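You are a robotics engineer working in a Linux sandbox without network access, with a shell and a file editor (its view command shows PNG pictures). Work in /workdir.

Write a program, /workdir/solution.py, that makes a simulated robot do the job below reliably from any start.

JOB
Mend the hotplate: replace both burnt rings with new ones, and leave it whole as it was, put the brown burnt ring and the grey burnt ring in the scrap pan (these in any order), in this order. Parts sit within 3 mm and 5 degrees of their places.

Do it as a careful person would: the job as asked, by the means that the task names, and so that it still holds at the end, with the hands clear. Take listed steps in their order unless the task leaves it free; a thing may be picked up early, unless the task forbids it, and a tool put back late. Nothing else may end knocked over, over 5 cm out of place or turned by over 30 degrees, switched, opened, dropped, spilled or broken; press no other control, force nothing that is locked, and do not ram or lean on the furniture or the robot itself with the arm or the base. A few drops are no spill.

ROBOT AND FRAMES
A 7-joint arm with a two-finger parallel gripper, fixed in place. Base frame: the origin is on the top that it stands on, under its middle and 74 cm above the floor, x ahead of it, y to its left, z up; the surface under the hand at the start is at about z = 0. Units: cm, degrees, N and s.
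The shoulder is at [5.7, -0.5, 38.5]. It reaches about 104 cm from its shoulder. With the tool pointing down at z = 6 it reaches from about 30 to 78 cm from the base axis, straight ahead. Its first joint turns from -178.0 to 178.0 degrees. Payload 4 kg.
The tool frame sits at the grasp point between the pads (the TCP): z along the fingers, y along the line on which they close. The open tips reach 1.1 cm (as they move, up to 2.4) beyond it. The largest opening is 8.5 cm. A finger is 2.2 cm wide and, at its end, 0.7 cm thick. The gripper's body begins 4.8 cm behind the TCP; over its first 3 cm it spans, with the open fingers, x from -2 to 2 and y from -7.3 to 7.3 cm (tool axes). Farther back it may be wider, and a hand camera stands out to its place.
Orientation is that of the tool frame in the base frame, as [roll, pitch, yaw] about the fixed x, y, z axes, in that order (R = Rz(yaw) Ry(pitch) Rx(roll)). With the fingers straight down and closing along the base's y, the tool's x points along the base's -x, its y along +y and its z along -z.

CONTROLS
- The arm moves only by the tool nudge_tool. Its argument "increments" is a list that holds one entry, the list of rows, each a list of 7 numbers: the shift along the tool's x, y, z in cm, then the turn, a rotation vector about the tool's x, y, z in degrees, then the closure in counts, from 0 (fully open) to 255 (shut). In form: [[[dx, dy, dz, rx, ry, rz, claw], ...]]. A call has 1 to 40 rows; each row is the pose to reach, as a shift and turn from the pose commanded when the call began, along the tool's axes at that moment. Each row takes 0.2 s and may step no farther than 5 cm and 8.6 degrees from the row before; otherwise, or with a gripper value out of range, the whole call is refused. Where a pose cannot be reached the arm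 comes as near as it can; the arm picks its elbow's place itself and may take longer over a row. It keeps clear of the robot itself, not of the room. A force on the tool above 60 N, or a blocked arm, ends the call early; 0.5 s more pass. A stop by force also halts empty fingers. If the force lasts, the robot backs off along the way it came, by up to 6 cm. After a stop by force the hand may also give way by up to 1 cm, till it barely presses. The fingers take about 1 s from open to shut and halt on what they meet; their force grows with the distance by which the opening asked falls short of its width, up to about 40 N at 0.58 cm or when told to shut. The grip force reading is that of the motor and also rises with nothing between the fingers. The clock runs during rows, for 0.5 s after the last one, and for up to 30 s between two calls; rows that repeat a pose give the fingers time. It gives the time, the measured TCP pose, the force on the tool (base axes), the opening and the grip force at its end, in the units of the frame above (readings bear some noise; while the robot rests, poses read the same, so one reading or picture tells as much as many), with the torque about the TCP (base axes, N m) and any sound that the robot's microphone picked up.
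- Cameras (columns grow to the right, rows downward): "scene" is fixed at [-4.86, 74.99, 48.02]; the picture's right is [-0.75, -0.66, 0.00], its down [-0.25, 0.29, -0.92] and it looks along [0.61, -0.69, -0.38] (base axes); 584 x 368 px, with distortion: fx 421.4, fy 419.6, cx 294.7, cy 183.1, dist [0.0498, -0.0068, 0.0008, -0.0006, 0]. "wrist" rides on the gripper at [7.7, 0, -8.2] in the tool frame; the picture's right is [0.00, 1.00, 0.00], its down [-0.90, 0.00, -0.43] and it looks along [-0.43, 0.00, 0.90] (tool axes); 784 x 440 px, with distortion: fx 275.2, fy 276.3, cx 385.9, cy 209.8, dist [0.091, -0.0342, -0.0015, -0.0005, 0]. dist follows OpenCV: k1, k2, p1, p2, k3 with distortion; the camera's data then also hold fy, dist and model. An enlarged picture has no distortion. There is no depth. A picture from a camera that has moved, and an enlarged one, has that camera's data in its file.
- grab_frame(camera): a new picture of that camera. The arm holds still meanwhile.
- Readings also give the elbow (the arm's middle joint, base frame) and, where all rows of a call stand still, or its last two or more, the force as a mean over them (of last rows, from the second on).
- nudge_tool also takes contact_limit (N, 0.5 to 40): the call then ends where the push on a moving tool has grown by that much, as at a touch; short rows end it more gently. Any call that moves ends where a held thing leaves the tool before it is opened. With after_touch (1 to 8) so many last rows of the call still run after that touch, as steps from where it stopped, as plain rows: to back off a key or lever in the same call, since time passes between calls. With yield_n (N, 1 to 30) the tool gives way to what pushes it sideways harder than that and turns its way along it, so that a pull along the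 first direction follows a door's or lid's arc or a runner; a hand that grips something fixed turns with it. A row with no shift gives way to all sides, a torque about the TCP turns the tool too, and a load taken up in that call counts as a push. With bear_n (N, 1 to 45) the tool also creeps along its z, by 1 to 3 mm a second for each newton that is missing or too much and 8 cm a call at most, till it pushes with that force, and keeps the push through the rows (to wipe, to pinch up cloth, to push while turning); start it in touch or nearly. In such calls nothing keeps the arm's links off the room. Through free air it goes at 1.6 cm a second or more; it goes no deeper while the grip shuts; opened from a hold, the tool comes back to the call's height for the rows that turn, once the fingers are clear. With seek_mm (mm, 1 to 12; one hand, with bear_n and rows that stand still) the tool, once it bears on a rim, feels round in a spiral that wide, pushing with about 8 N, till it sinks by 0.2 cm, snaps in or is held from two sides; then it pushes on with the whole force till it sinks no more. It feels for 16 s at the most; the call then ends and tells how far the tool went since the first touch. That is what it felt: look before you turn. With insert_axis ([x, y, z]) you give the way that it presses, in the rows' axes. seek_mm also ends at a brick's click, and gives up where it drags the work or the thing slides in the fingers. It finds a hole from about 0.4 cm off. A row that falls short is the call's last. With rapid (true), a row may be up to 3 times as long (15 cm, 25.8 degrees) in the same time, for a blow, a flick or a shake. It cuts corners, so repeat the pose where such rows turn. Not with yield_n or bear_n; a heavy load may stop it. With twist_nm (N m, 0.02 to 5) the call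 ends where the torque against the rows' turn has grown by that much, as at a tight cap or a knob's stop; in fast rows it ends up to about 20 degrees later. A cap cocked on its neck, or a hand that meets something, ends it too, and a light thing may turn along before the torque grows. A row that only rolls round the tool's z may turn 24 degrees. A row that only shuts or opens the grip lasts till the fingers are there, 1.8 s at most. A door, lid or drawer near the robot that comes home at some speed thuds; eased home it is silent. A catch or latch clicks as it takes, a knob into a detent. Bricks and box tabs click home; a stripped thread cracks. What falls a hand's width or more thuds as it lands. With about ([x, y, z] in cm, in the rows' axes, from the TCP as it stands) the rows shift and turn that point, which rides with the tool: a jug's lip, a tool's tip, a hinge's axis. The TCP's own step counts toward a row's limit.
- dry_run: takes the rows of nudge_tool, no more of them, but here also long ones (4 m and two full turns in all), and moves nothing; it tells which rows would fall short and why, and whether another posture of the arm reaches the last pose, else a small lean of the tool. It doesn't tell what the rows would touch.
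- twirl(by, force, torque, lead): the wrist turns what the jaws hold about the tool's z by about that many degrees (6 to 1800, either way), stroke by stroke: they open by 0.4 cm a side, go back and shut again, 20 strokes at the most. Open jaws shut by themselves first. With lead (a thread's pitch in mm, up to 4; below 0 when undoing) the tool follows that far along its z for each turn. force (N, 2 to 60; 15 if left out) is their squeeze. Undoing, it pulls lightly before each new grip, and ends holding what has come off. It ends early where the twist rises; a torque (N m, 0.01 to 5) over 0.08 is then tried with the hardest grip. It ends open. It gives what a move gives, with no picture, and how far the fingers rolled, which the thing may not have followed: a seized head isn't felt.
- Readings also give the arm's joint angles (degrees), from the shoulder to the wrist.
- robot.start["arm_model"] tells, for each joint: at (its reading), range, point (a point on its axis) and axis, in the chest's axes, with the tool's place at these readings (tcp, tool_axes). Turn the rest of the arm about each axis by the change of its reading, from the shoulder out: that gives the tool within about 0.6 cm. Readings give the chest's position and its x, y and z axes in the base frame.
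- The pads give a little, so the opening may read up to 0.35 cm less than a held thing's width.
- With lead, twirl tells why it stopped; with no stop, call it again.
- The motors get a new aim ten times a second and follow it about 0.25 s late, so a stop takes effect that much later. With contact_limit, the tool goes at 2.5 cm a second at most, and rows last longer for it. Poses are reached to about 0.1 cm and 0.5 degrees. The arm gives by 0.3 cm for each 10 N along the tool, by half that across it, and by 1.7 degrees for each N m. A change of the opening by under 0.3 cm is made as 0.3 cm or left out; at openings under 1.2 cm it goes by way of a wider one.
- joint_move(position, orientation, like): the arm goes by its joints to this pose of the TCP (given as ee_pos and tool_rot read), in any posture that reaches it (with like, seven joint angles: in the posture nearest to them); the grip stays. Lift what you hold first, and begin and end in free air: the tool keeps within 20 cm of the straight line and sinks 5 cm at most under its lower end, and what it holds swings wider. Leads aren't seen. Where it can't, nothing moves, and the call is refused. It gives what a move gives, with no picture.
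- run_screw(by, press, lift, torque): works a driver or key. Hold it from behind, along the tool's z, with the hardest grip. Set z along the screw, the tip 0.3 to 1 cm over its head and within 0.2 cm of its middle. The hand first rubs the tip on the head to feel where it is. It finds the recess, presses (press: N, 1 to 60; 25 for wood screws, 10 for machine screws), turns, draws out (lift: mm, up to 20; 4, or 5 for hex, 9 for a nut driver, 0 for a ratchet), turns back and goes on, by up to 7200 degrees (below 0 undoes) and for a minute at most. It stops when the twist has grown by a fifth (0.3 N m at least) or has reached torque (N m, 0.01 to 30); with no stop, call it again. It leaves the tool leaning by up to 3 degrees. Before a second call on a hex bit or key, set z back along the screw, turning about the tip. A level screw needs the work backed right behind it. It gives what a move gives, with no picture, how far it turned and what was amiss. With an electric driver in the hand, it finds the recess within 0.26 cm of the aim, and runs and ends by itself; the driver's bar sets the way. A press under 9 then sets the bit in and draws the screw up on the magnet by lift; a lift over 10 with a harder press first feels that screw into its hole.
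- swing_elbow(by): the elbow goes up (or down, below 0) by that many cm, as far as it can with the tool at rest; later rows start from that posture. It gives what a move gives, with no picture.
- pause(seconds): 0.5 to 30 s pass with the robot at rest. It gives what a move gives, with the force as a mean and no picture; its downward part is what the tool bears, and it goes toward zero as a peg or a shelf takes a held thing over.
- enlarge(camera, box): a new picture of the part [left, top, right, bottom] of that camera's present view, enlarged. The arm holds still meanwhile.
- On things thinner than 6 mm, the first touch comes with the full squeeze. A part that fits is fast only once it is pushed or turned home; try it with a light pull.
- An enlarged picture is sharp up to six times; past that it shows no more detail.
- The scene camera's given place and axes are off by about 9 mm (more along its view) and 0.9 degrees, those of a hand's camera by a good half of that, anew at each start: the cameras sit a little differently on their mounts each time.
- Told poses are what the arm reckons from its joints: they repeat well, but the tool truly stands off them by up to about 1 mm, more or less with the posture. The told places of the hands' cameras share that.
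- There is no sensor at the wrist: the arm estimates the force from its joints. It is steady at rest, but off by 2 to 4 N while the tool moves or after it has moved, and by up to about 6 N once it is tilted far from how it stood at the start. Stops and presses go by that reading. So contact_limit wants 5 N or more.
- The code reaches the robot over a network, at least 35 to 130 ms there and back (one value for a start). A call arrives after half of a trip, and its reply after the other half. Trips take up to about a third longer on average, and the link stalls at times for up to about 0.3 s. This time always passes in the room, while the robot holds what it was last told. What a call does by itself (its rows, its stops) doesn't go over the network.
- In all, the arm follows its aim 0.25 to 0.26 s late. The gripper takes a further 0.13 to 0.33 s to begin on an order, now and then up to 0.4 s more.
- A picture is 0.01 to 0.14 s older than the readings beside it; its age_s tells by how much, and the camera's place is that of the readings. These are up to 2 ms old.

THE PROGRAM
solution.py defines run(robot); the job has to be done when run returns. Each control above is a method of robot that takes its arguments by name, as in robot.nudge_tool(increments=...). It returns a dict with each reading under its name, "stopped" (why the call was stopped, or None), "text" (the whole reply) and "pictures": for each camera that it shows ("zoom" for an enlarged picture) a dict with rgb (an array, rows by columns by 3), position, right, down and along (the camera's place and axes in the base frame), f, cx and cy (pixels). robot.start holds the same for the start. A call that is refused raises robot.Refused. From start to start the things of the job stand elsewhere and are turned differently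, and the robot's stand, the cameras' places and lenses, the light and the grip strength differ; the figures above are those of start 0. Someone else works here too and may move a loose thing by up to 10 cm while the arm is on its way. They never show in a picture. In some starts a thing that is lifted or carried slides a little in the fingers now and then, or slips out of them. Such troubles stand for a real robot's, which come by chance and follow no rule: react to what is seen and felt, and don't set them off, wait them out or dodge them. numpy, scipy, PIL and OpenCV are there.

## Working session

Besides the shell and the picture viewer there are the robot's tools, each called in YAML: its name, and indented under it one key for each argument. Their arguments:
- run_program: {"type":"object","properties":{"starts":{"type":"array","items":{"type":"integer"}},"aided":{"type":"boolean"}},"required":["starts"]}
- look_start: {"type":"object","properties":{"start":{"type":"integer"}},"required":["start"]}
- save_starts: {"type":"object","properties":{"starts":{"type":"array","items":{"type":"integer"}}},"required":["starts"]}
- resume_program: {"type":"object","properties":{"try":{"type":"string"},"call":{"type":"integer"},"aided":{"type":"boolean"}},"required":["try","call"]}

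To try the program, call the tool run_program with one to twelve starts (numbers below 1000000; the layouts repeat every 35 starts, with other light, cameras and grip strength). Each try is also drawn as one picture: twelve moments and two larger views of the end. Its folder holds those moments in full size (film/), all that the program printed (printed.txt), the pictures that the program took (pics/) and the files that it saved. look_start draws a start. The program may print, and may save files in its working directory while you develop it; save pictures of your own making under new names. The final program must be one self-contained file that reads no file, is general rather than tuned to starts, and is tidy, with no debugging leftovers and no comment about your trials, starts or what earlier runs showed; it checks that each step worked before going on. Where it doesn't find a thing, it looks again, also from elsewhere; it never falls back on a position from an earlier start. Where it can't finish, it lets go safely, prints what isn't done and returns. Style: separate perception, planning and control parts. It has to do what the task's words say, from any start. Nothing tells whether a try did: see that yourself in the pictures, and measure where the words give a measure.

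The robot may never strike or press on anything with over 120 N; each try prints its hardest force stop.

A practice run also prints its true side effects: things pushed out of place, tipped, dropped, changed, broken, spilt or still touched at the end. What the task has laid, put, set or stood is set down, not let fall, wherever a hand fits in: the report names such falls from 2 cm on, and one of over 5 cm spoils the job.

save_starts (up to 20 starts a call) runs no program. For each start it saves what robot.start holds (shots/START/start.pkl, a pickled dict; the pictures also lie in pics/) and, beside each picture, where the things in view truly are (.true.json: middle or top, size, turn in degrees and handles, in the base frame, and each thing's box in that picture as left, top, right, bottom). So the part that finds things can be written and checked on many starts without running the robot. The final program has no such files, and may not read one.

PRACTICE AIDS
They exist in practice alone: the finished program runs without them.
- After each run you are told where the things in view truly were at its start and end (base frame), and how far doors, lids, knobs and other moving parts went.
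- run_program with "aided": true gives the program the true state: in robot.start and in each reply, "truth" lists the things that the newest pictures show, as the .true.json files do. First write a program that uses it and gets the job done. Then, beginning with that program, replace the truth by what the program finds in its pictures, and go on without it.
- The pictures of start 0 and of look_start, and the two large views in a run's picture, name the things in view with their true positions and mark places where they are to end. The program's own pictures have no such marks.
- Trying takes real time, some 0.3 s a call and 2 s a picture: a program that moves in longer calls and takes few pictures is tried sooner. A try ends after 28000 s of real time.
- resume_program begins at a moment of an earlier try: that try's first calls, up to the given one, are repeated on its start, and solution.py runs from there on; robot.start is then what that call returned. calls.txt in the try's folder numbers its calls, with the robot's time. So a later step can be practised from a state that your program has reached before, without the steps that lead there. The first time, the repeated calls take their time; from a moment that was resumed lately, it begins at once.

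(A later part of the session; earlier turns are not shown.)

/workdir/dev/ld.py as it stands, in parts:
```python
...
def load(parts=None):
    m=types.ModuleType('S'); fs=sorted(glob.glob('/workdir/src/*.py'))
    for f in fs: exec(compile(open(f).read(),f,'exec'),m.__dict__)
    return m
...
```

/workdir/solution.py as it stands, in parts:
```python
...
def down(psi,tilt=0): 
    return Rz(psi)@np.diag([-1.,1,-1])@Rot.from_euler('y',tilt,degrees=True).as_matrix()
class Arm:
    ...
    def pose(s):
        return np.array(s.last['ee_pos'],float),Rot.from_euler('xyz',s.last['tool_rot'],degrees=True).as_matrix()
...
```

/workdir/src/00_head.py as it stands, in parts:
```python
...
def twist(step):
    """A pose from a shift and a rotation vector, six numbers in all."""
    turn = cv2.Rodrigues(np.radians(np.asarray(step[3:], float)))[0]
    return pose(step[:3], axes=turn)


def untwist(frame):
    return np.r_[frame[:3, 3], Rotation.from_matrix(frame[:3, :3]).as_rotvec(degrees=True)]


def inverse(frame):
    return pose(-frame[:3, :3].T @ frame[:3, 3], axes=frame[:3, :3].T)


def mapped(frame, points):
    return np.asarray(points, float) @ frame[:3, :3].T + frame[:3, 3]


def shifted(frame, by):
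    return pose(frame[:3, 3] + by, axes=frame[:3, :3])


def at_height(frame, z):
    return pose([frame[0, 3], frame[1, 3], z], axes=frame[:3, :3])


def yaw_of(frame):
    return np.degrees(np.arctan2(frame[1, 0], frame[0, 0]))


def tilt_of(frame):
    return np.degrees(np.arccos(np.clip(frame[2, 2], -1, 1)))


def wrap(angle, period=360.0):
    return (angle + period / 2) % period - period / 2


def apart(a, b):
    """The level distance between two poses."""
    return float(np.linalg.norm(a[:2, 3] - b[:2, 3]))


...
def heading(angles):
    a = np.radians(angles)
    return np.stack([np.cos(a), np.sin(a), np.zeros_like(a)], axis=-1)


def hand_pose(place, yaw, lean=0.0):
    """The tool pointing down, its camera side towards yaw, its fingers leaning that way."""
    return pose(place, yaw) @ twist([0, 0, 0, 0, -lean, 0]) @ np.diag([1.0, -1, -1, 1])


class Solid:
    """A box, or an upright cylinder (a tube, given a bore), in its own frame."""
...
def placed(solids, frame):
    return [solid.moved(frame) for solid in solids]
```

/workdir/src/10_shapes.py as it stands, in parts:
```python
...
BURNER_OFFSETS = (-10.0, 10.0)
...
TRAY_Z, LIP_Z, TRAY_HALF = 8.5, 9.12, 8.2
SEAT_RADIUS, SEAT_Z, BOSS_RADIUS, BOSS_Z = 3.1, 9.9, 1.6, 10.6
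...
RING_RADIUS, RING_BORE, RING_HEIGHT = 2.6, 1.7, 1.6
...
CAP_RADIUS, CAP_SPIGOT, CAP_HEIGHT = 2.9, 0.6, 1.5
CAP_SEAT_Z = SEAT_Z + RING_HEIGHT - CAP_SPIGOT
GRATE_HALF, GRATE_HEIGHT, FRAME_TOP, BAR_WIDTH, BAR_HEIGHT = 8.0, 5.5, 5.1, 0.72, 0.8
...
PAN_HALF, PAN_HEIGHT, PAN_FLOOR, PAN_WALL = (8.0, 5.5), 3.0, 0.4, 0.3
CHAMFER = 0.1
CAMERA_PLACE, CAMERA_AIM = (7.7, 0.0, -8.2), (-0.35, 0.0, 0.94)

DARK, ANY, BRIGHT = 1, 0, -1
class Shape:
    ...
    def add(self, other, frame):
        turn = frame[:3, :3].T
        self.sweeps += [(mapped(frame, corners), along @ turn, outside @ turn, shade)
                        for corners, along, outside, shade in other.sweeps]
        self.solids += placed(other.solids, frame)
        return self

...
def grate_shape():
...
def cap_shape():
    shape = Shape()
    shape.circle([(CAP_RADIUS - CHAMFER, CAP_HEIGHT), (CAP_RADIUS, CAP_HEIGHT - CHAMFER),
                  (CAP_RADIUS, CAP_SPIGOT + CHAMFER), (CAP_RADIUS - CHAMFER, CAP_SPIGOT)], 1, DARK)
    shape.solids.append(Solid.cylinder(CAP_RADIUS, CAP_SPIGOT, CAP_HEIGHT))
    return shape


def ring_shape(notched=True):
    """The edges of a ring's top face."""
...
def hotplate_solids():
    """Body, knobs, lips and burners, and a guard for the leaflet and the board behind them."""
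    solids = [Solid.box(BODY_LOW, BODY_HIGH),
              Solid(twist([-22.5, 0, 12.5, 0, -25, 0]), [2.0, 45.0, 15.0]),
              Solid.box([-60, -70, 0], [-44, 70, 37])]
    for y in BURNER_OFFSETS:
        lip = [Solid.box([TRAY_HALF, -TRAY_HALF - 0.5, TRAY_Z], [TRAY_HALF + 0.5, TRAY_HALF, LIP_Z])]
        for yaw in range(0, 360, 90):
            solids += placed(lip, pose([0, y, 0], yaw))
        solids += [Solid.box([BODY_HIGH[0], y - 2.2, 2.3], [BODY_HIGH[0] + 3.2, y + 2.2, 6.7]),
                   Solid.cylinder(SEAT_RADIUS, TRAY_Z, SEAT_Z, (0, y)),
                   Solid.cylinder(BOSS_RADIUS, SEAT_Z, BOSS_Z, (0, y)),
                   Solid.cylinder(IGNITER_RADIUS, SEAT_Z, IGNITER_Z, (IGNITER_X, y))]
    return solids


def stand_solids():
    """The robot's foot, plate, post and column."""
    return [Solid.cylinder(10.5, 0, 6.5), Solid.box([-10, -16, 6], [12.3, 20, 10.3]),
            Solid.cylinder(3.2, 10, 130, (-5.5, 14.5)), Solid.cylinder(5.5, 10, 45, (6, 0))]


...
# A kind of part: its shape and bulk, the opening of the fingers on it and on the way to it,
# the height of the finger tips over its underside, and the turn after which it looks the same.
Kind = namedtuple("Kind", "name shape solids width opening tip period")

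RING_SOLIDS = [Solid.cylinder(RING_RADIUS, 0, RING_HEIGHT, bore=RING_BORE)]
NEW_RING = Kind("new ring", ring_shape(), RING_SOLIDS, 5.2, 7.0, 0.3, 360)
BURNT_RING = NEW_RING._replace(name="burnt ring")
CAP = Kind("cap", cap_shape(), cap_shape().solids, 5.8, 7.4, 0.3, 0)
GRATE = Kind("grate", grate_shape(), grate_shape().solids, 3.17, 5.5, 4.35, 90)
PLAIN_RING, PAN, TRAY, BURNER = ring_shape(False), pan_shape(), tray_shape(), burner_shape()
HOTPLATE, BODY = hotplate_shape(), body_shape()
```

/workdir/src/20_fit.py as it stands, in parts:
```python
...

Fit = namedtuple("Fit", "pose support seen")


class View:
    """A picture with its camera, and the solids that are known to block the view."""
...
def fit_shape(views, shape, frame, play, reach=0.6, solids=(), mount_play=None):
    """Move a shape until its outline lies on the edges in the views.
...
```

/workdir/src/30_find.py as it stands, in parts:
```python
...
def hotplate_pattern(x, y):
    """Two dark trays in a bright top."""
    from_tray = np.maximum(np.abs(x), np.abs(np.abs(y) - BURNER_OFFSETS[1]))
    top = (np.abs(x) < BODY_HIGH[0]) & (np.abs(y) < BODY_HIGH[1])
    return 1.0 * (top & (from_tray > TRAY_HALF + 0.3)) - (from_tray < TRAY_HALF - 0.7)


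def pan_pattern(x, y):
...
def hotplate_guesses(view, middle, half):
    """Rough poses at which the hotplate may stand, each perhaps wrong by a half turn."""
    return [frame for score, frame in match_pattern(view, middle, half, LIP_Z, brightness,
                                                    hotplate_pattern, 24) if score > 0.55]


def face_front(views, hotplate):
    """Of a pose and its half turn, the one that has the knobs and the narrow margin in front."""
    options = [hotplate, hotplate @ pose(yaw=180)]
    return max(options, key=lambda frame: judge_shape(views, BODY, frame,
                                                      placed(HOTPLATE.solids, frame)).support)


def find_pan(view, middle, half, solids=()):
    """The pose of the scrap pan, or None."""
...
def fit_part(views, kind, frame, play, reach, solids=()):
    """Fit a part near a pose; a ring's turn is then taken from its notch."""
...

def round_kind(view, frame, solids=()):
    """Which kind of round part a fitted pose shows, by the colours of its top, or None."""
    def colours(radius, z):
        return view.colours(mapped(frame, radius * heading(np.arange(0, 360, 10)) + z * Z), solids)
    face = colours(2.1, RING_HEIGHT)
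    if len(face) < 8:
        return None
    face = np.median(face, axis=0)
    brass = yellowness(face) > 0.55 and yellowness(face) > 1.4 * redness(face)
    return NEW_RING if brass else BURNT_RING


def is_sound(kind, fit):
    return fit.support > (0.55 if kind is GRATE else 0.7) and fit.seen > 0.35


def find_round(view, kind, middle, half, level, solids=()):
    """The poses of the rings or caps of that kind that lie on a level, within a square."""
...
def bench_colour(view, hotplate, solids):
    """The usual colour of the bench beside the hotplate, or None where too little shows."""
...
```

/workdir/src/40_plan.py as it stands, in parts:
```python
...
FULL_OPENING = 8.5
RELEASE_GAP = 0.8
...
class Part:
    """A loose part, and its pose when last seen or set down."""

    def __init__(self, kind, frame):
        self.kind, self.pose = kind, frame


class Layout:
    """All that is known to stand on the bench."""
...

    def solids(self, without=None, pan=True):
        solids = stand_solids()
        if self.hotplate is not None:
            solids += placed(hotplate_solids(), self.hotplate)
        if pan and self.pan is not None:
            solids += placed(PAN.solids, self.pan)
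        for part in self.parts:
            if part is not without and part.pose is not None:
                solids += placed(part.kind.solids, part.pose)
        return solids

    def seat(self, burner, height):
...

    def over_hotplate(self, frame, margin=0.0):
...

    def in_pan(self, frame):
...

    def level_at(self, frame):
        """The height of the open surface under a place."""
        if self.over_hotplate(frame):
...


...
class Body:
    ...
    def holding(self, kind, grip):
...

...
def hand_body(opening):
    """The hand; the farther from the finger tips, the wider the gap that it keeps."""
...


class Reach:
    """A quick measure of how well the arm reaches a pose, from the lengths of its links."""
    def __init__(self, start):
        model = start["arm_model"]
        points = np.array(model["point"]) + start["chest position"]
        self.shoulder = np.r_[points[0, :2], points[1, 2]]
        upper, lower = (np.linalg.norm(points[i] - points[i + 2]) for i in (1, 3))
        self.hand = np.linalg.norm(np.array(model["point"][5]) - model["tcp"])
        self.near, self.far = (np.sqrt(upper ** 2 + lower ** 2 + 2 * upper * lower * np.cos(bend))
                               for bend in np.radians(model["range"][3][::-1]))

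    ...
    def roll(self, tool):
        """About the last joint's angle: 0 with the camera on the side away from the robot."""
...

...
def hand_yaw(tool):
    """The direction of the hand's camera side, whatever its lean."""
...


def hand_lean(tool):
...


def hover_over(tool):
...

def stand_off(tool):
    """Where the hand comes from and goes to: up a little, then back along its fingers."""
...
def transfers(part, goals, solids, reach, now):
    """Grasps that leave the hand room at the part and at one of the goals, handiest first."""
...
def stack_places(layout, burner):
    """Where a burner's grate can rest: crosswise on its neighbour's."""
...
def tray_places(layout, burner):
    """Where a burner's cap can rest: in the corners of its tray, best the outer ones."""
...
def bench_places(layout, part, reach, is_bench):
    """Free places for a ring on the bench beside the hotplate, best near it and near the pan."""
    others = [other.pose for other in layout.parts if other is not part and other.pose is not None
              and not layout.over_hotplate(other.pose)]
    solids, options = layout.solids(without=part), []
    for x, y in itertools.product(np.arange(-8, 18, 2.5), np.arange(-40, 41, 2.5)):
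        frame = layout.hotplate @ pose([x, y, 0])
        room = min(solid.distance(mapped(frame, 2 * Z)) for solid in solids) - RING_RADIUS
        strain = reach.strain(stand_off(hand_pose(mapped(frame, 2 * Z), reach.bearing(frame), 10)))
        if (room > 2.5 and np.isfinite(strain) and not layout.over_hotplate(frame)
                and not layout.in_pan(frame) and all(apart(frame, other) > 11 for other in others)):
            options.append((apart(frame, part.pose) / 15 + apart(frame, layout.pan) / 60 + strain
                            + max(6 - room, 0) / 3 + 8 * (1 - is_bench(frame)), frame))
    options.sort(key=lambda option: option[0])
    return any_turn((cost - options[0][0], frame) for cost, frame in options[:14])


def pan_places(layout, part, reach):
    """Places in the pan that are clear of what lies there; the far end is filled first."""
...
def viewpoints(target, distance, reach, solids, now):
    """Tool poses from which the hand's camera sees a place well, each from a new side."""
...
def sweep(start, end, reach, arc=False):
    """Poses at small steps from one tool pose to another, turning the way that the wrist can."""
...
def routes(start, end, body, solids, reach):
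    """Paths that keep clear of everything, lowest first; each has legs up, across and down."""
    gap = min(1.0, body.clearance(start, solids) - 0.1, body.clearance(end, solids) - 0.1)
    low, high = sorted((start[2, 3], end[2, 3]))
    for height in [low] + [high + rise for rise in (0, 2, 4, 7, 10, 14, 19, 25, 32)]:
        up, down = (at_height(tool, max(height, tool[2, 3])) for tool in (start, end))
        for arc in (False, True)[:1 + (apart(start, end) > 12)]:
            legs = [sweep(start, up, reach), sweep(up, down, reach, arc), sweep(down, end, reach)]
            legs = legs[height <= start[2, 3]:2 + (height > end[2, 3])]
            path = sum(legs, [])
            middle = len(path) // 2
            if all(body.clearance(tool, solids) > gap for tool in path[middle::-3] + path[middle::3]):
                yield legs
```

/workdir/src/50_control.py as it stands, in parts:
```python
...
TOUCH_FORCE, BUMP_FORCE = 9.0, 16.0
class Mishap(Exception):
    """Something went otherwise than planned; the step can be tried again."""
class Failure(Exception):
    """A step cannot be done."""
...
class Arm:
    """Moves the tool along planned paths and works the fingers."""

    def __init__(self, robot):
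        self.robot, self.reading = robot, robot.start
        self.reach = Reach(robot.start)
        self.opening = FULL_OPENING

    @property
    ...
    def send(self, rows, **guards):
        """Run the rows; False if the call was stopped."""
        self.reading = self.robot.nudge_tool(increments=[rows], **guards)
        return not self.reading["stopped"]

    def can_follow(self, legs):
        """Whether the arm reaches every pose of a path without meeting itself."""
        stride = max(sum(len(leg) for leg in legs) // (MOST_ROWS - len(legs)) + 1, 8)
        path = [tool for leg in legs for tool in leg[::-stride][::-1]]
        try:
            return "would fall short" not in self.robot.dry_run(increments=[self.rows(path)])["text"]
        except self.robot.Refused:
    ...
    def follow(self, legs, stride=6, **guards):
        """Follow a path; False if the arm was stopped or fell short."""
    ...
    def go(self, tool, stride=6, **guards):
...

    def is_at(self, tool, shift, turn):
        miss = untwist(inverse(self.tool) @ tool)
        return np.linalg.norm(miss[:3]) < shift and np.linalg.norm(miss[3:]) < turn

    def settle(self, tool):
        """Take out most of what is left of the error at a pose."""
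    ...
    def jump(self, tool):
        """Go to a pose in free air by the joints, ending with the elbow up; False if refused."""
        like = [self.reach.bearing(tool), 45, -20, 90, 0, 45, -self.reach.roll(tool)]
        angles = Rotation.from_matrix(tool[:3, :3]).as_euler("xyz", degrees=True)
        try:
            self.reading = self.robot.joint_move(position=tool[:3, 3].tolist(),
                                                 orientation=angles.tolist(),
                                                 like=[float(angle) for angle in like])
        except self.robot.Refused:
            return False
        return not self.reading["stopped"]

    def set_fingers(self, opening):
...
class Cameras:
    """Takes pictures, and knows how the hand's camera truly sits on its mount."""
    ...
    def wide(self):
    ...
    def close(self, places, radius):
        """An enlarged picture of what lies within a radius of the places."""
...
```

```bash
cd /workdir && python3 - <<'E'
p='src/50_control.py'; s=open(p).read()
s=s.replace("-self.reach.roll(tool)]","self.reach.roll(tool)]")
s=s.replace('''    def __init__(self, robot):
        self.robot, self.reading = robot, robot.start
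        self.reach = Reach(robot.start)
        self.opening = FULL_OPENING
''','''    def __init__(self, robot, layout):
        self.robot, self.layout, self.reading = robot, layout, robot.start
        self.reach = Reach(robot.start)
        self.opening, self.held, self.grip = FULL_OPENING, None, None
''')
s=s.replace('''        self.reading = self.robot.nudge_tool(increments=[rows], **guards)
        return not self.reading["stopped"]
''','''        self.reading = self.robot.nudge_tool(increments=[rows], **guards)
        if self.held is not None:
            part = self.held
            part.pose = self.tool @ self.grip
            if self.width < part.kind.width - 1.2:
                self.held, part.astray = None, True
                raise Mishap(f"the {part.kind.name} slipped out of the fingers")
        return not self.reading["stopped"]
''')
s=s.replace('''    def is_at(self''','''    def ways(self, start, end, body, without):
        solids = self.layout.solids(without)
        return itertools.islice(routes(start, end, body, solids, self.reach), 0, 7, 2)

    def body(self):
        if self.held is None:
            return hand_body(max(self.opening, 1.0))
        return hand_body(self.held.kind.width).holding(self.held.kind, self.grip)

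    def travel(self, tool):
        """Go to a pose round what is in the way; False if there is no path to it."""
        for legs in self.ways(self.tool, tool, self.body(), self.held):
            if self.can_follow(legs):
                if not self.follow(legs, 8 if self.held is None else 6):
                    raise Mishap("the arm was stopped on its way")
                return True
        return False

    def is_at(self''')
open(p,'w').write(s)
p='src/40_plan.py'; s=open(p).read()
s=s.replace('''    """A loose part, and its pose when last seen or set down."""

    def __init__(self, kind, frame):
        self.kind, self.pose = kind, frame
''','''    """A loose part, its pose when last known, and whether it has gone astray since."""

    def __init__(self, kind, frame):
        self.kind, self.pose, self.astray = kind, frame, False

    @property
    def middle(self):
        return mapped(self.pose, self.kind.height / 2 * Z)
''')
s=s.replace('''    def solids(self, without=None, pan=True):
        solids = stand_solids()
        if self.hotplate is not None:
            solids += placed(hotplate_solids(), self.hotplate)
        if pan and self.pan is not None:
            solids += placed(PAN.solids, self.pan)
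        for part in self.parts:
            if part is not without and part.pose is not None:
                solids += placed(part.kind.solids, part.pose)
        return solids
''','''    def others(self, part):
        return [other for other in self.parts if other is not part and not other.astray]

    def solids(self, without=None, pan=True):
        if self.hotplate is None:
            return stand_solids() + [Solid.box([-150, -150, 0], [150, 150, TALLEST])]
        solids = stand_solids() + placed(hotplate_solids(), self.hotplate)
        if pan and self.pan is not None:
            solids += placed(PAN.solids, self.pan)
        for part in self.others(without):
            solids += placed(part.kind.solids, part.pose)
        return solids
''')
s=s.replace('''    others = [other.pose for other in layout.parts if other is not part and other.pose is not None
              and not layout.over_hotplate(other.pose)]
''','''    others = [other.pose for other in layout.others(part) if not layout.over_hotplate(other.pose)]
''')
s=s.replace('''    others = [other.pose for other in layout.parts if other is not part and other.pose is not None
              and layout.in_pan(other.pose)]
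''','''    others = [other.pose for other in layout.others(part) if layout.in_pan(other.pose)]
''')
open(p,'w').write(s)
p='src/10_shapes.py'; s=open(p).read()
s=s.replace('CHAMFER = 0.1\n','CHAMFER = 0.1\nTALLEST = 36.0\n')
s=s.replace('[-44, 70, 37]','[-44, 70, TALLEST]')
s=s.replace('''"name shape solids width opening tip period")''','''"name shape solids radius height width opening tip")''')
s=s.replace('''NEW_RING = Kind("new ring", ring_shape(), RING_SOLIDS, 5.2, 7.0, 0.3, 360)''','''NEW_RING = Kind("new ring", ring_shape(), RING_SOLIDS, RING_RADIUS, RING_HEIGHT, 5.2, 7.0, 0.3)''')
s=s.replace('''cap_shape().solids, 5.8, 7.4, 0.3, 0)''','''cap_shape().solids, CAP_RADIUS, CAP_HEIGHT, 5.8, 7.4, 0.3)''')
s=s.replace('''grate_shape().solids, 3.17, 5.5, 4.35, 90)''','''grate_shape().solids, 11.3, GRATE_HEIGHT, 3.17, 5.5, 4.35)''')
s=s.replace('''# the height of the finger tips over its underside, and the turn after which it looks the same.''','''# and the height of the finger tips over its underside.''')
open(p,'w').write(s)
p='src/30_find.py'; s=open(p).read()
s=s.replace('''def round_kind(''','''def fit_resting(views, kind, frame, solids, reach=1.0):
    """Fit a part that should lie flat at a pose's height, but may lie higher or tilted."""
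    free = fit_part(views, kind, frame, [0.7, 0.7, 0.5, 8, 8, 5], reach, solids)
    if abs(free.pose[2, 3] - frame[2, 3]) > 0.35 or tilt_of(free.pose) > 4.5:
        return free
    flat = pose([*free.pose[:2, 3], frame[2, 3]], yaw_of(free.pose))
    return fit_part(views, kind, flat, [0.3, 0.3, 0, 0, 0, 3], 0.3, solids)


def round_kind(''')
open(p,'w').write(s)
E
cat > src/60_scout.py <<'E'
# ----------------------------------------------------------------------------
# Control: looking for things
# ----------------------------------------------------------------------------

class Scout:
    """Takes the camera to where it can see, and keeps the layout up to date."""

    def __init__(self, arm, cameras, layout):
        self.arm, self.cameras, self.layout = arm, cameras, layout
        self.bench_views = []

    def visits(self, target, distance, count):
        """Bring the camera to see a place, from up to so many sides."""
        arm = self.arm
        options = viewpoints(target, distance, arm.reach, self.layout.solids(arm.held), arm.tool)
        return itertools.islice((tool for tool in options if arm.travel(tool)), count)

    def find_hotplate(self):
        self.arm.go(at_height(self.arm.tool, max(TALLEST + 10, self.arm.tool[2, 3])))
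        for bearing in (0, 45, -45, 90, -90):
            place = 40 * heading(bearing) + (TALLEST + 10) * Z
            if self.arm.jump(hand_pose(place, bearing, 20)):
                guesses = hotplate_guesses(self.cameras.wide(), 50 * heading(bearing), 60)
                if any(self.measure_hotplate(guess) for guess in guesses):
                    return
        raise Failure("the hotplate was not found")

    def measure_hotplate(self, guess):
        """Fit the hotplate and the camera's mount to views from afar and from near by."""
        def fitted(frame, play, reach):
            return fit_shape(views, HOTPLATE, frame, [play, play, 0, 0, 0, 2 * play], reach,
                             mount_play=MOUNT_PLAY)

        ends = [mapped(guess, [0, y, TRAY_Z]) for y in BURNER_OFFSETS]
        views = [self.cameras.close(ends, 17) for _ in self.visits(np.mean(ends, axis=0), 32, 2)]
        fit = fitted(guess, 2.0, 2.5) if views else None
        if fit is None or fit.support < 0.55:
            return False
        self.layout.hotplate = face_front(views, fit.pose)
        for end in ends:
            views += [self.cameras.close([end], 13) for _ in self.visits(end + 3 * Z, 13, 2)]
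        for view in views:
            view.mount = views[0].mount
        self.layout.hotplate = face_front(views, fitted(self.layout.hotplate, 0.5, 0.5).pose)
        self.cameras.mount = views[0].mount
        return True

    def find_loose_things(self):
        """Look over the bench until the pan and two new rings are found; returns the rings."""
        layout, rings = self.layout, []
        places = [(6, -30), (6, 30), (14, 0), (6, -50), (6, 45), (-5, -35)]
        for turn, (x, y) in enumerate(2 * places):
            target = mapped(layout.hotplate, [x, y, 0])
            for _ in self.visits(target, 32 if turn < len(places) else 20, 1 + turn // len(places)):
                view, solids = self.cameras.wide(), layout.solids()
                self.bench_views.append(view)
                if layout.pan is None:
                    layout.pan = find_pan(view, target, 40, solids)
                for frame in find_round(view, NEW_RING, target, 40, 0.0, solids):
                    if all(apart(frame, ring.pose) > RING_RADIUS for ring in rings):
                        rings.append(layout.add(NEW_RING, frame))
            if turn > 0 and len(rings) >= 2 and layout.pan is not None:
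                return rings
        raise Failure("the scrap pan was not found" if len(rings) >= 2
                      else "two new rings were not found")

    def is_bench(self, frame):
        """The share of the surface round a place that was seen to be bare bench."""
        solids = self.layout.solids()
        views = [(view, bench_colour(view, self.layout.hotplate, solids))
                 for view in self.bench_views]
        return 1.0

    def see(self, part):
        """Whether a part shows, from here, about where it is thought to be; refines its pose."""
        view = self.cameras.close([part.middle], part.kind.radius + 2.5)
        solids = self.layout.solids(without=part)
        fit = fit_resting([view], part.kind, part.pose, solids)
        if not is_sound(part.kind, fit):
            return False
        part.pose = fit.pose
        return True

    def see_pan(self):
        layout = self.layout
        view = self.cameras.wide()
        found = find_pan(view, layout.pan[:3, 3], 30, layout.solids(self.arm.held, pan=False))
        if found is not None:
            layout.pan = found
        return found is not None

    def locate(self, part):
        """Look at a part, from other sides if need be, and search for it if it has gone."""
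        if not part.astray and self.see(part):
            return
        last, part.astray = part.pose, True
        for distance in (16, 30):
            for _ in self.visits(at_height(last, self.layout.level_at(last))[:3, 3], distance, 3):
                view = self.cameras.wide()
                for frame in self.candidates(view, part, last, distance):
                    part.pose = frame
                    if self.see(part):
                        part.astray = False
                        return
        raise Failure(f"the {part.kind.name} was not found again")

    def candidates(self, view, part, last, half):
        layout, solids = self.layout, self.layout.solids()
        if part.kind is GRATE:
            return [last]
        found = []
        for level in {0.0, TRAY_Z, float(last[2, 3])}:
            found += [pose(frame[:3, 3], yaw_of(frame if part.kind is NEW_RING else last))
                      for frame in find_round(view, part.kind, last[:3, 3], half, level, solids)
                      if level not in (0.0, TRAY_Z) or abs(layout.level_at(frame) - level) < 1]
        found = [frame for frame in found if all(
            np.linalg.norm(frame[:3, 3] - other.pose[:3, 3]) > 1 for other in layout.others(part))]
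        return sorted(found, key=lambda frame: apart(frame, last))

    def see_grip(self):
        """Measure how the held part sits in the fingers."""
        arm, part = self.arm, self.arm.held
        view = self.cameras.close([part.middle], part.kind.radius + 1.5)
        fit = fit_part([view], part.kind, part.pose, [0.4, 0.4, 0.3, 5, 5, 5], 0.8)
        if is_sound(part.kind, fit):
            part.pose, arm.grip = fit.pose, inverse(arm.tool) @ fit.pose


E
cat > src/70_job.py <<'E'
# ----------------------------------------------------------------------------
# Control: moving parts
# ----------------------------------------------------------------------------

MOST_TRIES = 6


class Handler:
    """Takes parts from where they are to where they should be."""

    def __init__(self, arm, scout, layout):
        self.arm, self.scout, self.layout = arm, scout, layout

    def plan(self, part, goals):
        """The handiest transfer that the arm can carry out, or None."""
        arm, kind = self.arm, part.kind
        options = transfers(part, goals, self.layout.solids(without=part), arm.reach, arm.tool)
        for transfer in itertools.islice(options, 30):
            pick, place = (frame @ inverse(transfer.grip) for frame in (part.pose, transfer.goal))
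            laden = hand_body(kind.width).holding(kind, transfer.grip)
            there = next(arm.ways(arm.tool, stand_off(pick), hand_body(transfer.opening), None), None)
            across = next(arm.ways(stand_off(pick), stand_off(place), laden, part), None)
            if there and across and arm.can_follow(
                    there + [[pick, stand_off(pick)][i:i + 1] for i in (0, 1)] + across + [[place]]):
                return transfer
        return None

    def pick(self, part, transfer):
        """Look at a part from just above it and take it."""
        arm, planned = self.arm, part.pose
        if not arm.travel(stand_off(planned @ inverse(transfer.grip))):
            raise Mishap(f"no way leads to the {part.kind.name}")
        arm.set_fingers(transfer.opening)
        self.scout.locate(part)
        change = untwist(inverse(planned) @ part.pose)
        tool = part.pose @ inverse(transfer.grip)
        if (np.linalg.norm(change[:3]) > 0.5 or np.linalg.norm(change[3:]) > 6
                or not arm.is_at(stand_off(tool), 2.0, 10.0)):
            return False
        arm.go(hover_over(tool))
        arm.settle(hover_over(tool))
        if arm.go(tool, 1, contact_limit=BUMP_FORCE):
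            arm.set_fingers(0.0)
            if abs(arm.width - part.kind.width) < 0.4:
                arm.held, arm.grip = part, transfer.grip
                self.withdraw(tool)
                return True
            arm.set_fingers(transfer.opening)
        self.withdraw(arm.tool)
        raise Mishap(f"the fingers did not get hold of the {part.kind.name}")

    def withdraw(self, tool):
        arm = self.arm
        arm.follow([sweep(arm.tool, hover_over(tool), arm.reach),
                    sweep(hover_over(tool), stand_off(tool), arm.reach)], 3)

    def put(self, goal):
        """Carry the held part to its goal, feel it down and let go."""
        arm, part = self.arm, self.arm.held
        if not arm.travel(stand_off(goal @ inverse(arm.grip))):
            raise Failure(f"no way leads to the place for the {part.kind.name}")
        for dx, dy in ((0, 0), (0, 0), (0.15, 0), (-0.15, 0), (0, 0.15), (0, -0.15)):
            self.scout.see_grip()
            tool = goal @ pose([dx, dy, 0]) @ inverse(arm.grip)
            arm.follow([sweep(arm.tool, hover_over(tool), arm.reach),
                        sweep(hover_over(tool), shifted(tool, 1.6 * Z), arm.reach)], 3)
            arm.settle(shifted(tool, 1.6 * Z))
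            arm.go(shifted(tool, -0.25 * Z), 1, contact_limit=TOUCH_FORCE)
            if part.pose[2, 3] - goal[2, 3] < 0.3:
                arm.held, part.pose = None, goal
                arm.set_fingers(part.kind.width + RELEASE_GAP)
                self.withdraw(arm.tool)
                return
            self.withdraw(tool)
        raise Failure(f"the {part.kind.name} does not go down into its place")

    def move(self, part, goals, spare=None):
        """Move a part to one of its goals, and see that it got there."""
        for _ in range(MOST_TRIES):
            try:
                if part.astray:
                    self.arm.set_fingers(part.kind.opening)
                    self.scout.locate(part)
                transfer = self.plan(part, goals())
                if transfer is None and spare is not None:
                    self.move(part, spare)
                    continue
                if transfer is None:
                    raise Failure(f"the {part.kind.name} cannot be reached")
                if self.pick(part, transfer):
                    self.put(transfer.goal)
                    self.scout.locate(part)
                    miss = untwist(inverse(transfer.goal) @ part.pose)
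                    if np.linalg.norm(miss[:3]) < 0.35 and np.linalg.norm(miss[3:]) < 4.5:
                        return
            except Mishap as mishap:
                print(f"{mishap}; trying again")
        raise Failure(f"the {part.kind.name} could not be put in its place")


# ----------------------------------------------------------------------------
# The job
# ----------------------------------------------------------------------------

def run(robot):
    layout = Layout()
    arm = Arm(robot, layout)
    scout = Scout(arm, Cameras(robot, arm), layout)
    handler = Handler(arm, scout, layout)
    try:
        scout.find_hotplate()
        stacks = [[layout.add(kind, layout.seat(burner, z))
                   for kind, z in ((BURNT_RING, SEAT_Z), (CAP, CAP_SEAT_Z), (GRATE, TRAY_Z))]
                  for burner in (0, 1)]
        rings = scout.find_loose_things()
        for burner, (burnt, cap, grate) in enumerate(stacks):
            ring = min(rings, key=lambda ring: apart(ring.pose, burnt.pose))
            rings.remove(ring)
            handler.move(grate, lambda: stack_places(layout, burner))
            handler.move(cap, lambda: tray_places(layout, burner))
            handler.move(burnt, lambda: bench_places(layout, burnt, arm.reach, scout.is_bench))
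            handler.move(ring, lambda: [(0, layout.seat(burner, SEAT_Z))],
                         lambda: bench_places(layout, ring, arm.reach, scout.is_bench))
            handler.move(cap, lambda: [(0, layout.seat(burner, CAP_SEAT_Z))])
            handler.move(grate, lambda: [(0, layout.seat(burner, TRAY_Z))])
        for burnt, _, _ in stacks:
            for _ in scout.visits(layout.pan[:3, 3], 20, 3):
                if scout.see_pan():
                    break
            handler.move(burnt, lambda: pan_places(layout, burnt, arm.reach),
                         lambda: bench_places(layout, burnt, arm.reach, scout.is_bench))
        arm.go(shifted(arm.tool, 10 * Z - 5 * arm.tool[:3, 2]))
    except Failure as failure:
        print(f"Not done: {failure}")
E
python3 - <<'E'
p='/workdir/src/20_fit.py'; s=open(p).read()
s=s.replace('''Fit = namedtuple("Fit", "pose support seen")
''','''Fit = namedtuple("Fit", "pose support seen")

MOUNT_PLAY = (0.5, 0.5, 0.7, 0.6, 0.6, 0.6)
''')
open(p,'w').write(s)
p='/workdir/src/60_scout.py'; s=open(p).read()
a=s.index('        solids = self.layout.solids()\n        views = [(view'); b=s.index('    def see(self')
s=s[:a]+'        return 1.0\n\n'+s[b:]
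open(p,'w').write(s)
E
cat > dev/tail.py <<'E'


# ---- development wrapper -------------------------------------------------
import pickle as _pk, time as _tm, traceback as _tb
_run = run
class _Spy:
    def __init__(s, robot, log):
        s._r, s.start, s.Refused, s.log, s.n, s.truth, s.rec = robot, robot.start, robot.Refused, log, 0, robot.start.get('truth') or [], []
        s.rec.append(('start', {}, s.pack(robot.start)))
    def pack(s, r):
        r = dict(r)
        if r.get('pictures'):
            r['pictures'] = {k: dict(v, rgb=cv2.imencode('.png', np.asarray(v['rgb']))[1].tobytes() if not getattr(s._r, 'offline', 0) else None) for k, v in r['pictures'].items()}
        return r
    def __getattr__(s, name):
        def call(**kw):
            s.n += 1
            try: r = getattr(s._r, name)(**kw)
            except s.Refused as e:
                s.rec.append((name, kw, str(e))); s.log(f'  #{s.n} {name} REFUSED {str(e)[:300]}'); raise
            s.rec.append((name, kw, s.pack(r)))
            if r.get('pictures') and r.get('truth') is not None: s.truth = r['truth']
            if name == 'dry_run':
                if 'would fall short' in r['text']: s.log(f"  #{s.n} dry short: {r['text'][:260]!r}")
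            elif 'ee_pos' in r and name not in ('grab_frame', 'enlarge'):
                extra = {k: v for k, v in r.items() if k not in ('stopped', 'text', 'clock', 'ee_pos', 'tool_rot', 'ft_force', 'moment', 'width', 'finger_force', 'joint angles', 'elbow', 'chest position', 'chest axes', 'pictures', 'truth')}
                s.log(f"  #{s.n} {name[:5]}{len(kw.get('increments', [[]])[0])} t{r['clock']} {r['ee_pos']} {r['tool_rot']} F{r['ft_force']} w{r['width']} q{[round(q) for q in r['joint angles']]} {'STOP ' + r['stopped'][:110] if r['stopped'] else ''} {extra or ''}")
            return r
        return call
def _fmt(f): return '(%.2f %.2f %.2f y%.1f t%.1f)' % (*f[:3, 3], yaw_of(f), tilt_of(f))
def run(robot):
    out = open('log.txt', 'w')
    def log(t): out.write(t + '\n'); out.flush()
    spy = _Spy(robot, log); G = globals(); saved = []
    NAMES = {'new ring': 'new flame ring', 'burnt ring': 'burnt ring', 'cap': 'burner cap', 'grate': 'pan grate'}
    def truth(part):
        c = [t for t in spy.truth if t['name'] == NAMES[part.kind.name]]
        if not c: return 'no truth'
        t = min(c, key=lambda t: np.linalg.norm(t['centre'] - part.middle))
        e = part.middle - t['centre']
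        return 'err(%.2f %.2f %.2f y%.1f) true%s t%s' % (*e, wrap(yaw_of(part.pose) + 90 - t['yaw'], 90 if part.kind is GRATE else 360), t['centre'], t['tilt'])
    def hook(owner, name, after, before=None):
        f = owner[name] if isinstance(owner, dict) else getattr(owner, name)
        def g(*a, **k):
            if before: log(before(*a, **k))
            t = _tm.process_time(); r = f(*a, **k)
            if after: log(after(r, *a, **k) + ' [%.1fs]' % (_tm.process_time() - t))
            return r
        saved.append((owner, name, f))
        owner.__setitem__(name, g) if isinstance(owner, dict) else setattr(owner, name, g)
    last = {}
    def keep(r, *a, **k): last['fit'] = r; return '     fit %s s%.2f v%.2f' % (_fmt(r.pose), r.support, r.seen)
    hook(G, 'fit_part', keep)
    hook(Scout, 'see', lambda r, s, p, *a, **k: f' SEE#{spy.n} {p.kind.name} {r} {_fmt(p.pose)} {truth(p)}')
    hook(Scout, 'see_grip', lambda r, s: f' GRIP#{spy.n} {s.arm.held.kind.name} change {untwist(last["grip"] @ inverse(s.arm.grip)).round(2) * -1} {truth(s.arm.held)}', lambda s: last.update(grip=s.arm.grip) or '')
    hook(Scout, 'measure_hotplate', lambda r, s, g: f'HOTPLATE {r} guess {_fmt(g)} -> {r and _fmt(s.layout.hotplate)} mount {untwist(s.cameras.mount).round(2)}')
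    hook(Scout, 'find_loose_things', lambda r, s: f'LOOSE pan {_fmt(s.layout.pan)} rings {[_fmt(p.pose) for p in r]}')
    hook(Scout, 'see_pan', lambda r, s, *a, **k: f' PAN#{spy.n} {r} {_fmt(s.layout.pan)} {[t for t in spy.truth if t["name"] == "scrap"]}')
    hook(Handler, 'move', None, lambda s, p, *a, **k: f'MOVE {p.kind.name} from {_fmt(p.pose)}')
    def planned(r, s, p, *a, **k):
        if r is None: return ' PLAN none'
        a, b = (f @ inverse(r.grip) for f in (p.pose, r.goal))
        return ' PLAN yaw %.0f lean %.0f roll %.0f->%.0f open %.1f goal %s' % (hand_yaw(a), hand_lean(a), s.arm.reach.roll(a), s.arm.reach.roll(b), r.opening, _fmt(r.goal))
    hook(Handler, 'plan', planned)
    import builtins
    G['print'] = lambda *a: (log('PRINT ' + ' '.join(map(str, a))), builtins.print(*a))
    try: _run(spy)
    except Exception:
        log(_tb.format_exc()); builtins.print('CRASH', _tb.format_exc()[-400:])
    finally:
        for owner, name, f in saved: owner.__setitem__(name, f) if isinstance(owner, dict) else setattr(owner, name, f)
        log('END cpu %.0f' % _tm.process_time())
        if not getattr(robot, 'offline', 0): _pk.dump(spy.rec, open('rec.pkl', 'wb'))
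E
cat > build.sh <<'E'
#!/bin/bash
cd /workdir
if [ "$1" = final ]; then cat src/*.py > solution.py; else cat src/*.py dev/tail.py > solution.py; fi
python3 -m py_compile solution.py && wc -l solution.py; python3 -m pyflakes solution.py 2>/dev/null | head
E
chmod +x build.sh; ./build.sh
```

```text
1600 solution.py
```

run_program:
  starts: [4]
  aided: true

```text
start 4: the program ran to its end; ended at 10 s after 3 calls; force stops 0; side effects: none; picture: runs/008_start4/film.png
truly, at the start (base frame, cm): new flame ring middle [33.4, 18.6, 0.8], turned 70.0 degrees; burner cap middle [55.0, 2.0, 11.7], turned 180.0 degrees; pan grate middle [55.0, 2.0, 11.3], turned 180.0 degrees; new flame ring middle [14.9, 17.5, 0.8], turned -24.0 degrees; burner cap middle [35.0, 2.0, 11.7], turned 180.0 degrees; pan grate middle [35.0, 2.0, 11.3], turned 180.0 degrees; burnt ring middle [55.0, 2.0, 10.7], turned 180.0 degrees; burnt ring middle [35.0, 2.0, 10.7], turned 180.0 degrees; scrap top [76.9, 4.3, 0.4], turned -178.0 degrees; salvaged hotplate middle [45.0, 1.0, 5.6], turned 180.0 degrees; salvaged hotplate right knob middle [35.0, 14.1, 4.5], turned to 0.0 degrees (shut 0.0, open 90.0); salvaged hotplate left knob middle [55.0, 14.1, 4.5], turned to 0.0 degrees (shut 0.0, open 90.0)
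truly, at the end (base frame, cm): new flame ring middle [33.4, 18.6, 0.8], turned 70.0 degrees; burner cap middle [55.0, 2.0, 11.7], turned 180.0 degrees; pan grate middle [55.0, 2.0, 11.3], turned 180.0 degrees; new flame ring middle [14.9, 17.5, 0.8], turned -24.0 degrees; burner cap middle [35.0, 2.0, 11.7], turned 180.0 degrees; pan grate middle [35.0, 2.0, 11.3], turned 180.0 degrees; burnt ring middle [55.0, 2.0, 10.7], turned 180.0 degrees; burnt ring middle [35.0, 2.0, 10.7], turned 180.0 degrees; scrap top [76.9, 4.3, 0.4], turned -178.0 degrees; salvaged hotplate middle [45.0, 1.0, 5.6], turned 180.0 degrees; salvaged hotplate right knob middle [35.0, 14.1, 4.5], turned to 0.0 degrees (shut 0.0, open 90.0)
truly, parts that move: salvaged hotplate right knob turns from 0 (shut) to 90 (open) degrees: 0 at the start, 0 to 0 on the way, 0 at the end; salvaged hotplate left knob turns from 0 (shut) to 90 (open) degrees: 0 at the start, 0 to 0 on the way, 0 at the end
CRASH 1200, in travel
    for legs in self.ways(self.tool, tool, self.body(), self.held):
                ~~~~~~~~~^^^^^^^^^^^^^^^^^^^^^^^^^^^^^^^^^^^^^^^^^
  File "solution.py", line 1093, in routes
    legs = legs[height <= start[2, 3]:2 + (height > end[2, 3])]
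           ~~~~^^^^^^^^^^^^^^^^^^^^^^^^^^^^^^^^^^^^^^^^^^^^^^^^
TypeError: slice indices must be integers or None or have an __index__ method
```

```bash
cd /workdir && python3 - <<'E'
p='src/40_plan.py'; s=open(p).read()
s=s.replace('''            legs = [sweep(start, up, reach), sweep(up, down, reach, arc), sweep(down, end, reach)]
            legs = legs[height <= start[2, 3]:2 + (height > end[2, 3])]
''','''            legs = [sweep(start, up, reach)] if height > start[2, 3] else []
            legs += [sweep(up, down, reach, arc)]
            legs += [sweep(down, end, reach)] if height > end[2, 3] else []
''')
open(p,'w').write(s)
E
cat > dev/fake.py <<'E'
"""Planner test: perfect arm, perception replaced by the truth."""
import sys,json,pickle,os,time,numpy as np
os.chdir('/tmp'); G={}
exec(compile(open('/workdir/solution.py').read(),'solution.py','exec'),G); globals().update({k:v for k,v in G.items() if not k.startswith('__')})
class Fake:
    offline=1
    class Refused(Exception): pass
    def __init__(s,n):
        s.start=pickle.load(open(f'/workdir/shots/{n}/start.pkl','rb')); s.r={k:v for k,v in s.start.items() if k not in('pictures','arm_model')}
        s.T=pose(s.r['ee_pos'],axes=Rotation.from_euler('xyz',s.r['tool_rot'],degrees=True).as_matrix()); s.w=8.5; s.t=0; s.want=0
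        s.th={}
        for c in('scene','wrist'):
            for t in json.load(open(f'/workdir/shots/{n}/pics/000_{c}.true.json'))['things']: s.th[(t['name'],tuple(t.get('centre',t.get('top'))))]=t
    def rep(s): return dict(s.r,ee_pos=s.T[:3,3].round(2).tolist(),tool_rot=Rotation.from_matrix(s.T[:3,:3]).as_euler('xyz',degrees=True).round(1).tolist(),width=s.w,clock=round(s.t,1),text='')
    def nudge_tool(s,increments,**k):
        R=np.array(increments[0]); assert len(R)<=40
        d=np.diff(np.vstack([np.zeros(6),R[:,:6]]),axis=0)
        assert np.linalg.norm(d[:,:3],axis=1).max()<=5 and np.linalg.norm(d[:,3:],axis=1).max()<=8.6,np.linalg.norm(d[:,3:],axis=1).max()
        s.T=s.T@twist(R[-1,:6]); s.w=8.5*(1-R[-1,6]/255) if R[-1,6]<255 else s.want; s.t+=.5+.2*len(R); return s.rep()
    def dry_run(s,increments): assert len(increments[0])<=40; return {'text':'ok'}
    def joint_move(s,position,orientation,like): s.T=pose(position,axes=Rotation.from_euler('xyz',orientation,degrees=True).as_matrix()); return s.rep()
def go(n):
    f=Fake(n); L=lambda name:[t for t in f.th.values() if t['name']==name]
    def hot(s):
        s.arm.jump(hand_pose([40,0,46],0,20))
        g=L('pan grate'); s.layout.hotplate=pose([*np.mean([t['centre'][:2] for t in g],axis=0),0],g[0]['yaw']-90)
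    def loose(s):
        p=L('scrap'); s.layout.pan=pose([*p[0]['top'][:2],0],p[0]['yaw']) if p else s.layout.hotplate@pose([10,-35,0],90)
        return [s.layout.add(NEW_RING,pose([*t['centre'][:2],0],t['yaw']-90)) for t in L('new flame ring')]
    def see(s,p,*a,**k): f.want=p.kind.width; return True
    Scout.find_hotplate=hot; Scout.find_loose_things=loose; Scout.see=see; Scout.see_grip=lambda s:None; Scout.see_pan=lambda s,*a,**k:True
    t=time.process_time(); run(f); T=open('log.txt').read().splitlines()
    print(n,'cpu %.0f robot %.0f'%(time.process_time()-t,f.t),' '.join('%s/%s'%(l.split()[4],l.split()[6]) if 'none' not in l else 'NONE' for l in T if 'PLAN' in l),flush=True)
for n in map(int,sys.argv[1:]): go(n)
E
./build.sh; python3 dev/fake.py 4 0; grep -v "#" /tmp/log.txt | grep . | head -50
```

```text
1601 solution.py
CRASH e 1546, in call
    try: r = getattr(s._r, name)(**kw)
             ~~~~~~~~~~~~~~~~~~~^^^^^^
  File "/workdir/dev/fake.py", line 18, in nudge_tool
    assert np.linalg.norm(d[:,:3],axis=1).max()<=5 and np.linalg.norm(d[:,3:],axis=1).max()<=8.6,np.linalg.norm(d[:,3:],axis=1).max()
           ^^^^^^^^^^^^^^^^^^^^^^^^^^^^^^^^^^^^^^^^^^^^^^^^^^^^^^^^^^^^^^^^^^^^^^^^^^^^^^^^^^^^^
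AssertionError: 9.73

4 cpu 1 robot 93 0/43->86 0/88->82 0/88->89 -10/86->-116 0/-98->-92 0/-4->-47
CRASH e 1546, in call
    try: r = getattr(s._r, name)(**kw)
             ~~~~~~~~~~~~~~~~~~~^^^^^^
  File "/workdir/dev/fake.py", line 18, in nudge_tool
    assert np.linalg.norm(d[:,:3],axis=1).max()<=5 and np.linalg.norm(d[:,3:],axis=1).max()<=8.6,np.linalg.norm(d[:,3:],axis=1).max()
           ^^^^^^^^^^^^^^^^^^^^^^^^^^^^^^^^^^^^^^^^^^^^^^^^^^^^^^^^^^^^^^^^^^^^^^^^^^^^^^^^^^^^^
AssertionError: 9.73

0 cpu 1 robot 90 0/38->78 0/83->78 0/83->99 0/88->-97 0/-102->-97 0/-12->-52
LOOSE pan (82.20 16.20 0.00 y-152.0 t0.0) rings ['(26.10 27.10 0.00 y-39.0 t0.0)', '(18.70 14.70 0.00 y93.0 t0.0)'] [0.0s]
MOVE grate from (60.00 7.00 8.50 y90.0 t0.0)
 PLAN yaw 45 lean 0 roll 38->78 open 5.5 goal (40.00 7.00 9.40 y135.0 t0.0) [0.1s]
MOVE cap from (60.00 7.00 10.90 y90.0 t0.0)
 PLAN yaw 90 lean 0 roll 83->78 open 7.4 goal (63.80 12.00 8.50 y90.0 t0.0) [0.1s]
MOVE burnt ring from (60.00 7.00 9.90 y90.0 t0.0)
 PLAN yaw 90 lean 0 roll 83->99 open 7.0 goal (70.00 24.00 0.00 y120.0 t0.0) [0.1s]
MOVE new ring from (26.10 27.10 0.00 y-39.0 t0.0)
 PLAN yaw 141 lean 0 roll 88->-97 open 7.0 goal (60.00 7.00 9.90 y90.0 t0.0) [0.2s]
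MOVE cap from (63.80 12.00 8.50 y90.0 t0.0)
 PLAN yaw -90 lean 0 roll -102->-97 open 6.6 goal (60.00 7.00 10.90 y90.0 t0.0) [0.1s]
MOVE grate from (40.00 7.00 9.40 y135.0 t0.0)
 PLAN yaw -0 lean 0 roll -12->-52 open 5.5 goal (60.00 7.00 8.50 y90.0 t0.0) [0.1s]
Traceback (most recent call last):
  File "solution.py", line 1595, in run
    try: _run(spy)
         ~~~~^^^^^
  File "solution.py", line 1519, in run
    handler.move(grate, lambda: [(0, layout.seat(burner, TRAY_Z))])
    ~~~~~~~~~~~~^^^^^^^^^^^^^^^^^^^^^^^^^^^^^^^^^^^^^^^^^^^^^^^^^^^
  File "solution.py", line 1574, in g
    t = _tm.process_time(); r = f(*a, **k)
                                ~^^^^^^^^^
  File "solution.py", line 1484, in move
    if self.pick(part, transfer):
       ~~~~~~~~~^^^^^^^^^^^^^^^^
  File "solution.py", line 1425, in pick
    if not arm.travel(stand_off(planned @ inverse(transfer.grip))):
           ~~~~~~~~~~^^^^^^^^^^^^^^^^^^^^^^^^^^^^^^^^^^^^^^^^^^^^^
  File "solution.py", line 1203, in travel
    if not self.follow(legs, 8 if self.held is None else 6):
           ~~~~~~~~~~~^^^^^^^^^^^^^^^^^^^^^^^^^^^^^^^^^^^^^
  File "solution.py", line 1182, in follow
    if not self.send(rows, **guards) or not self.is_at(path[len(rows) - 1], 1.5, 3.0):
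           ~~~~~~~~~^^^^^^^^^^^^^^^^
  File "solution.py", line 1158, in send
    self.reading = self.robot.nudge_tool(increments=[rows], **guards)
                   ~~~~~~~~~~~~~~~~~~~~~^^^^^^^^^^^^^^^^^^^^^^^^^^^^^
  File "solution.py", line 1546, in call
    try: r = getattr(s._r, name)(**kw)
             ~~~~~~~~~~~~~~~~~~~^^^^^^
  File "/workdir/dev/fake.py", line 18, in nudge_tool
    assert np.linalg.norm(d[:,:3],axis=1).max()<=5 and np.linalg.norm(d[:,3:],axis=1).max()<=8.6,np.linalg.norm(d[:,3:],axis=1).max()
           ^^^^^^^^^^^^^^^^^^^^^^^^^^^^^^^^^^^^^^^^^^^^^^^^^^^^^^^^^^^^^^^^^^^^^^^^^^^^^^^^^^^^^
AssertionError: 9.73
END cpu 3
```

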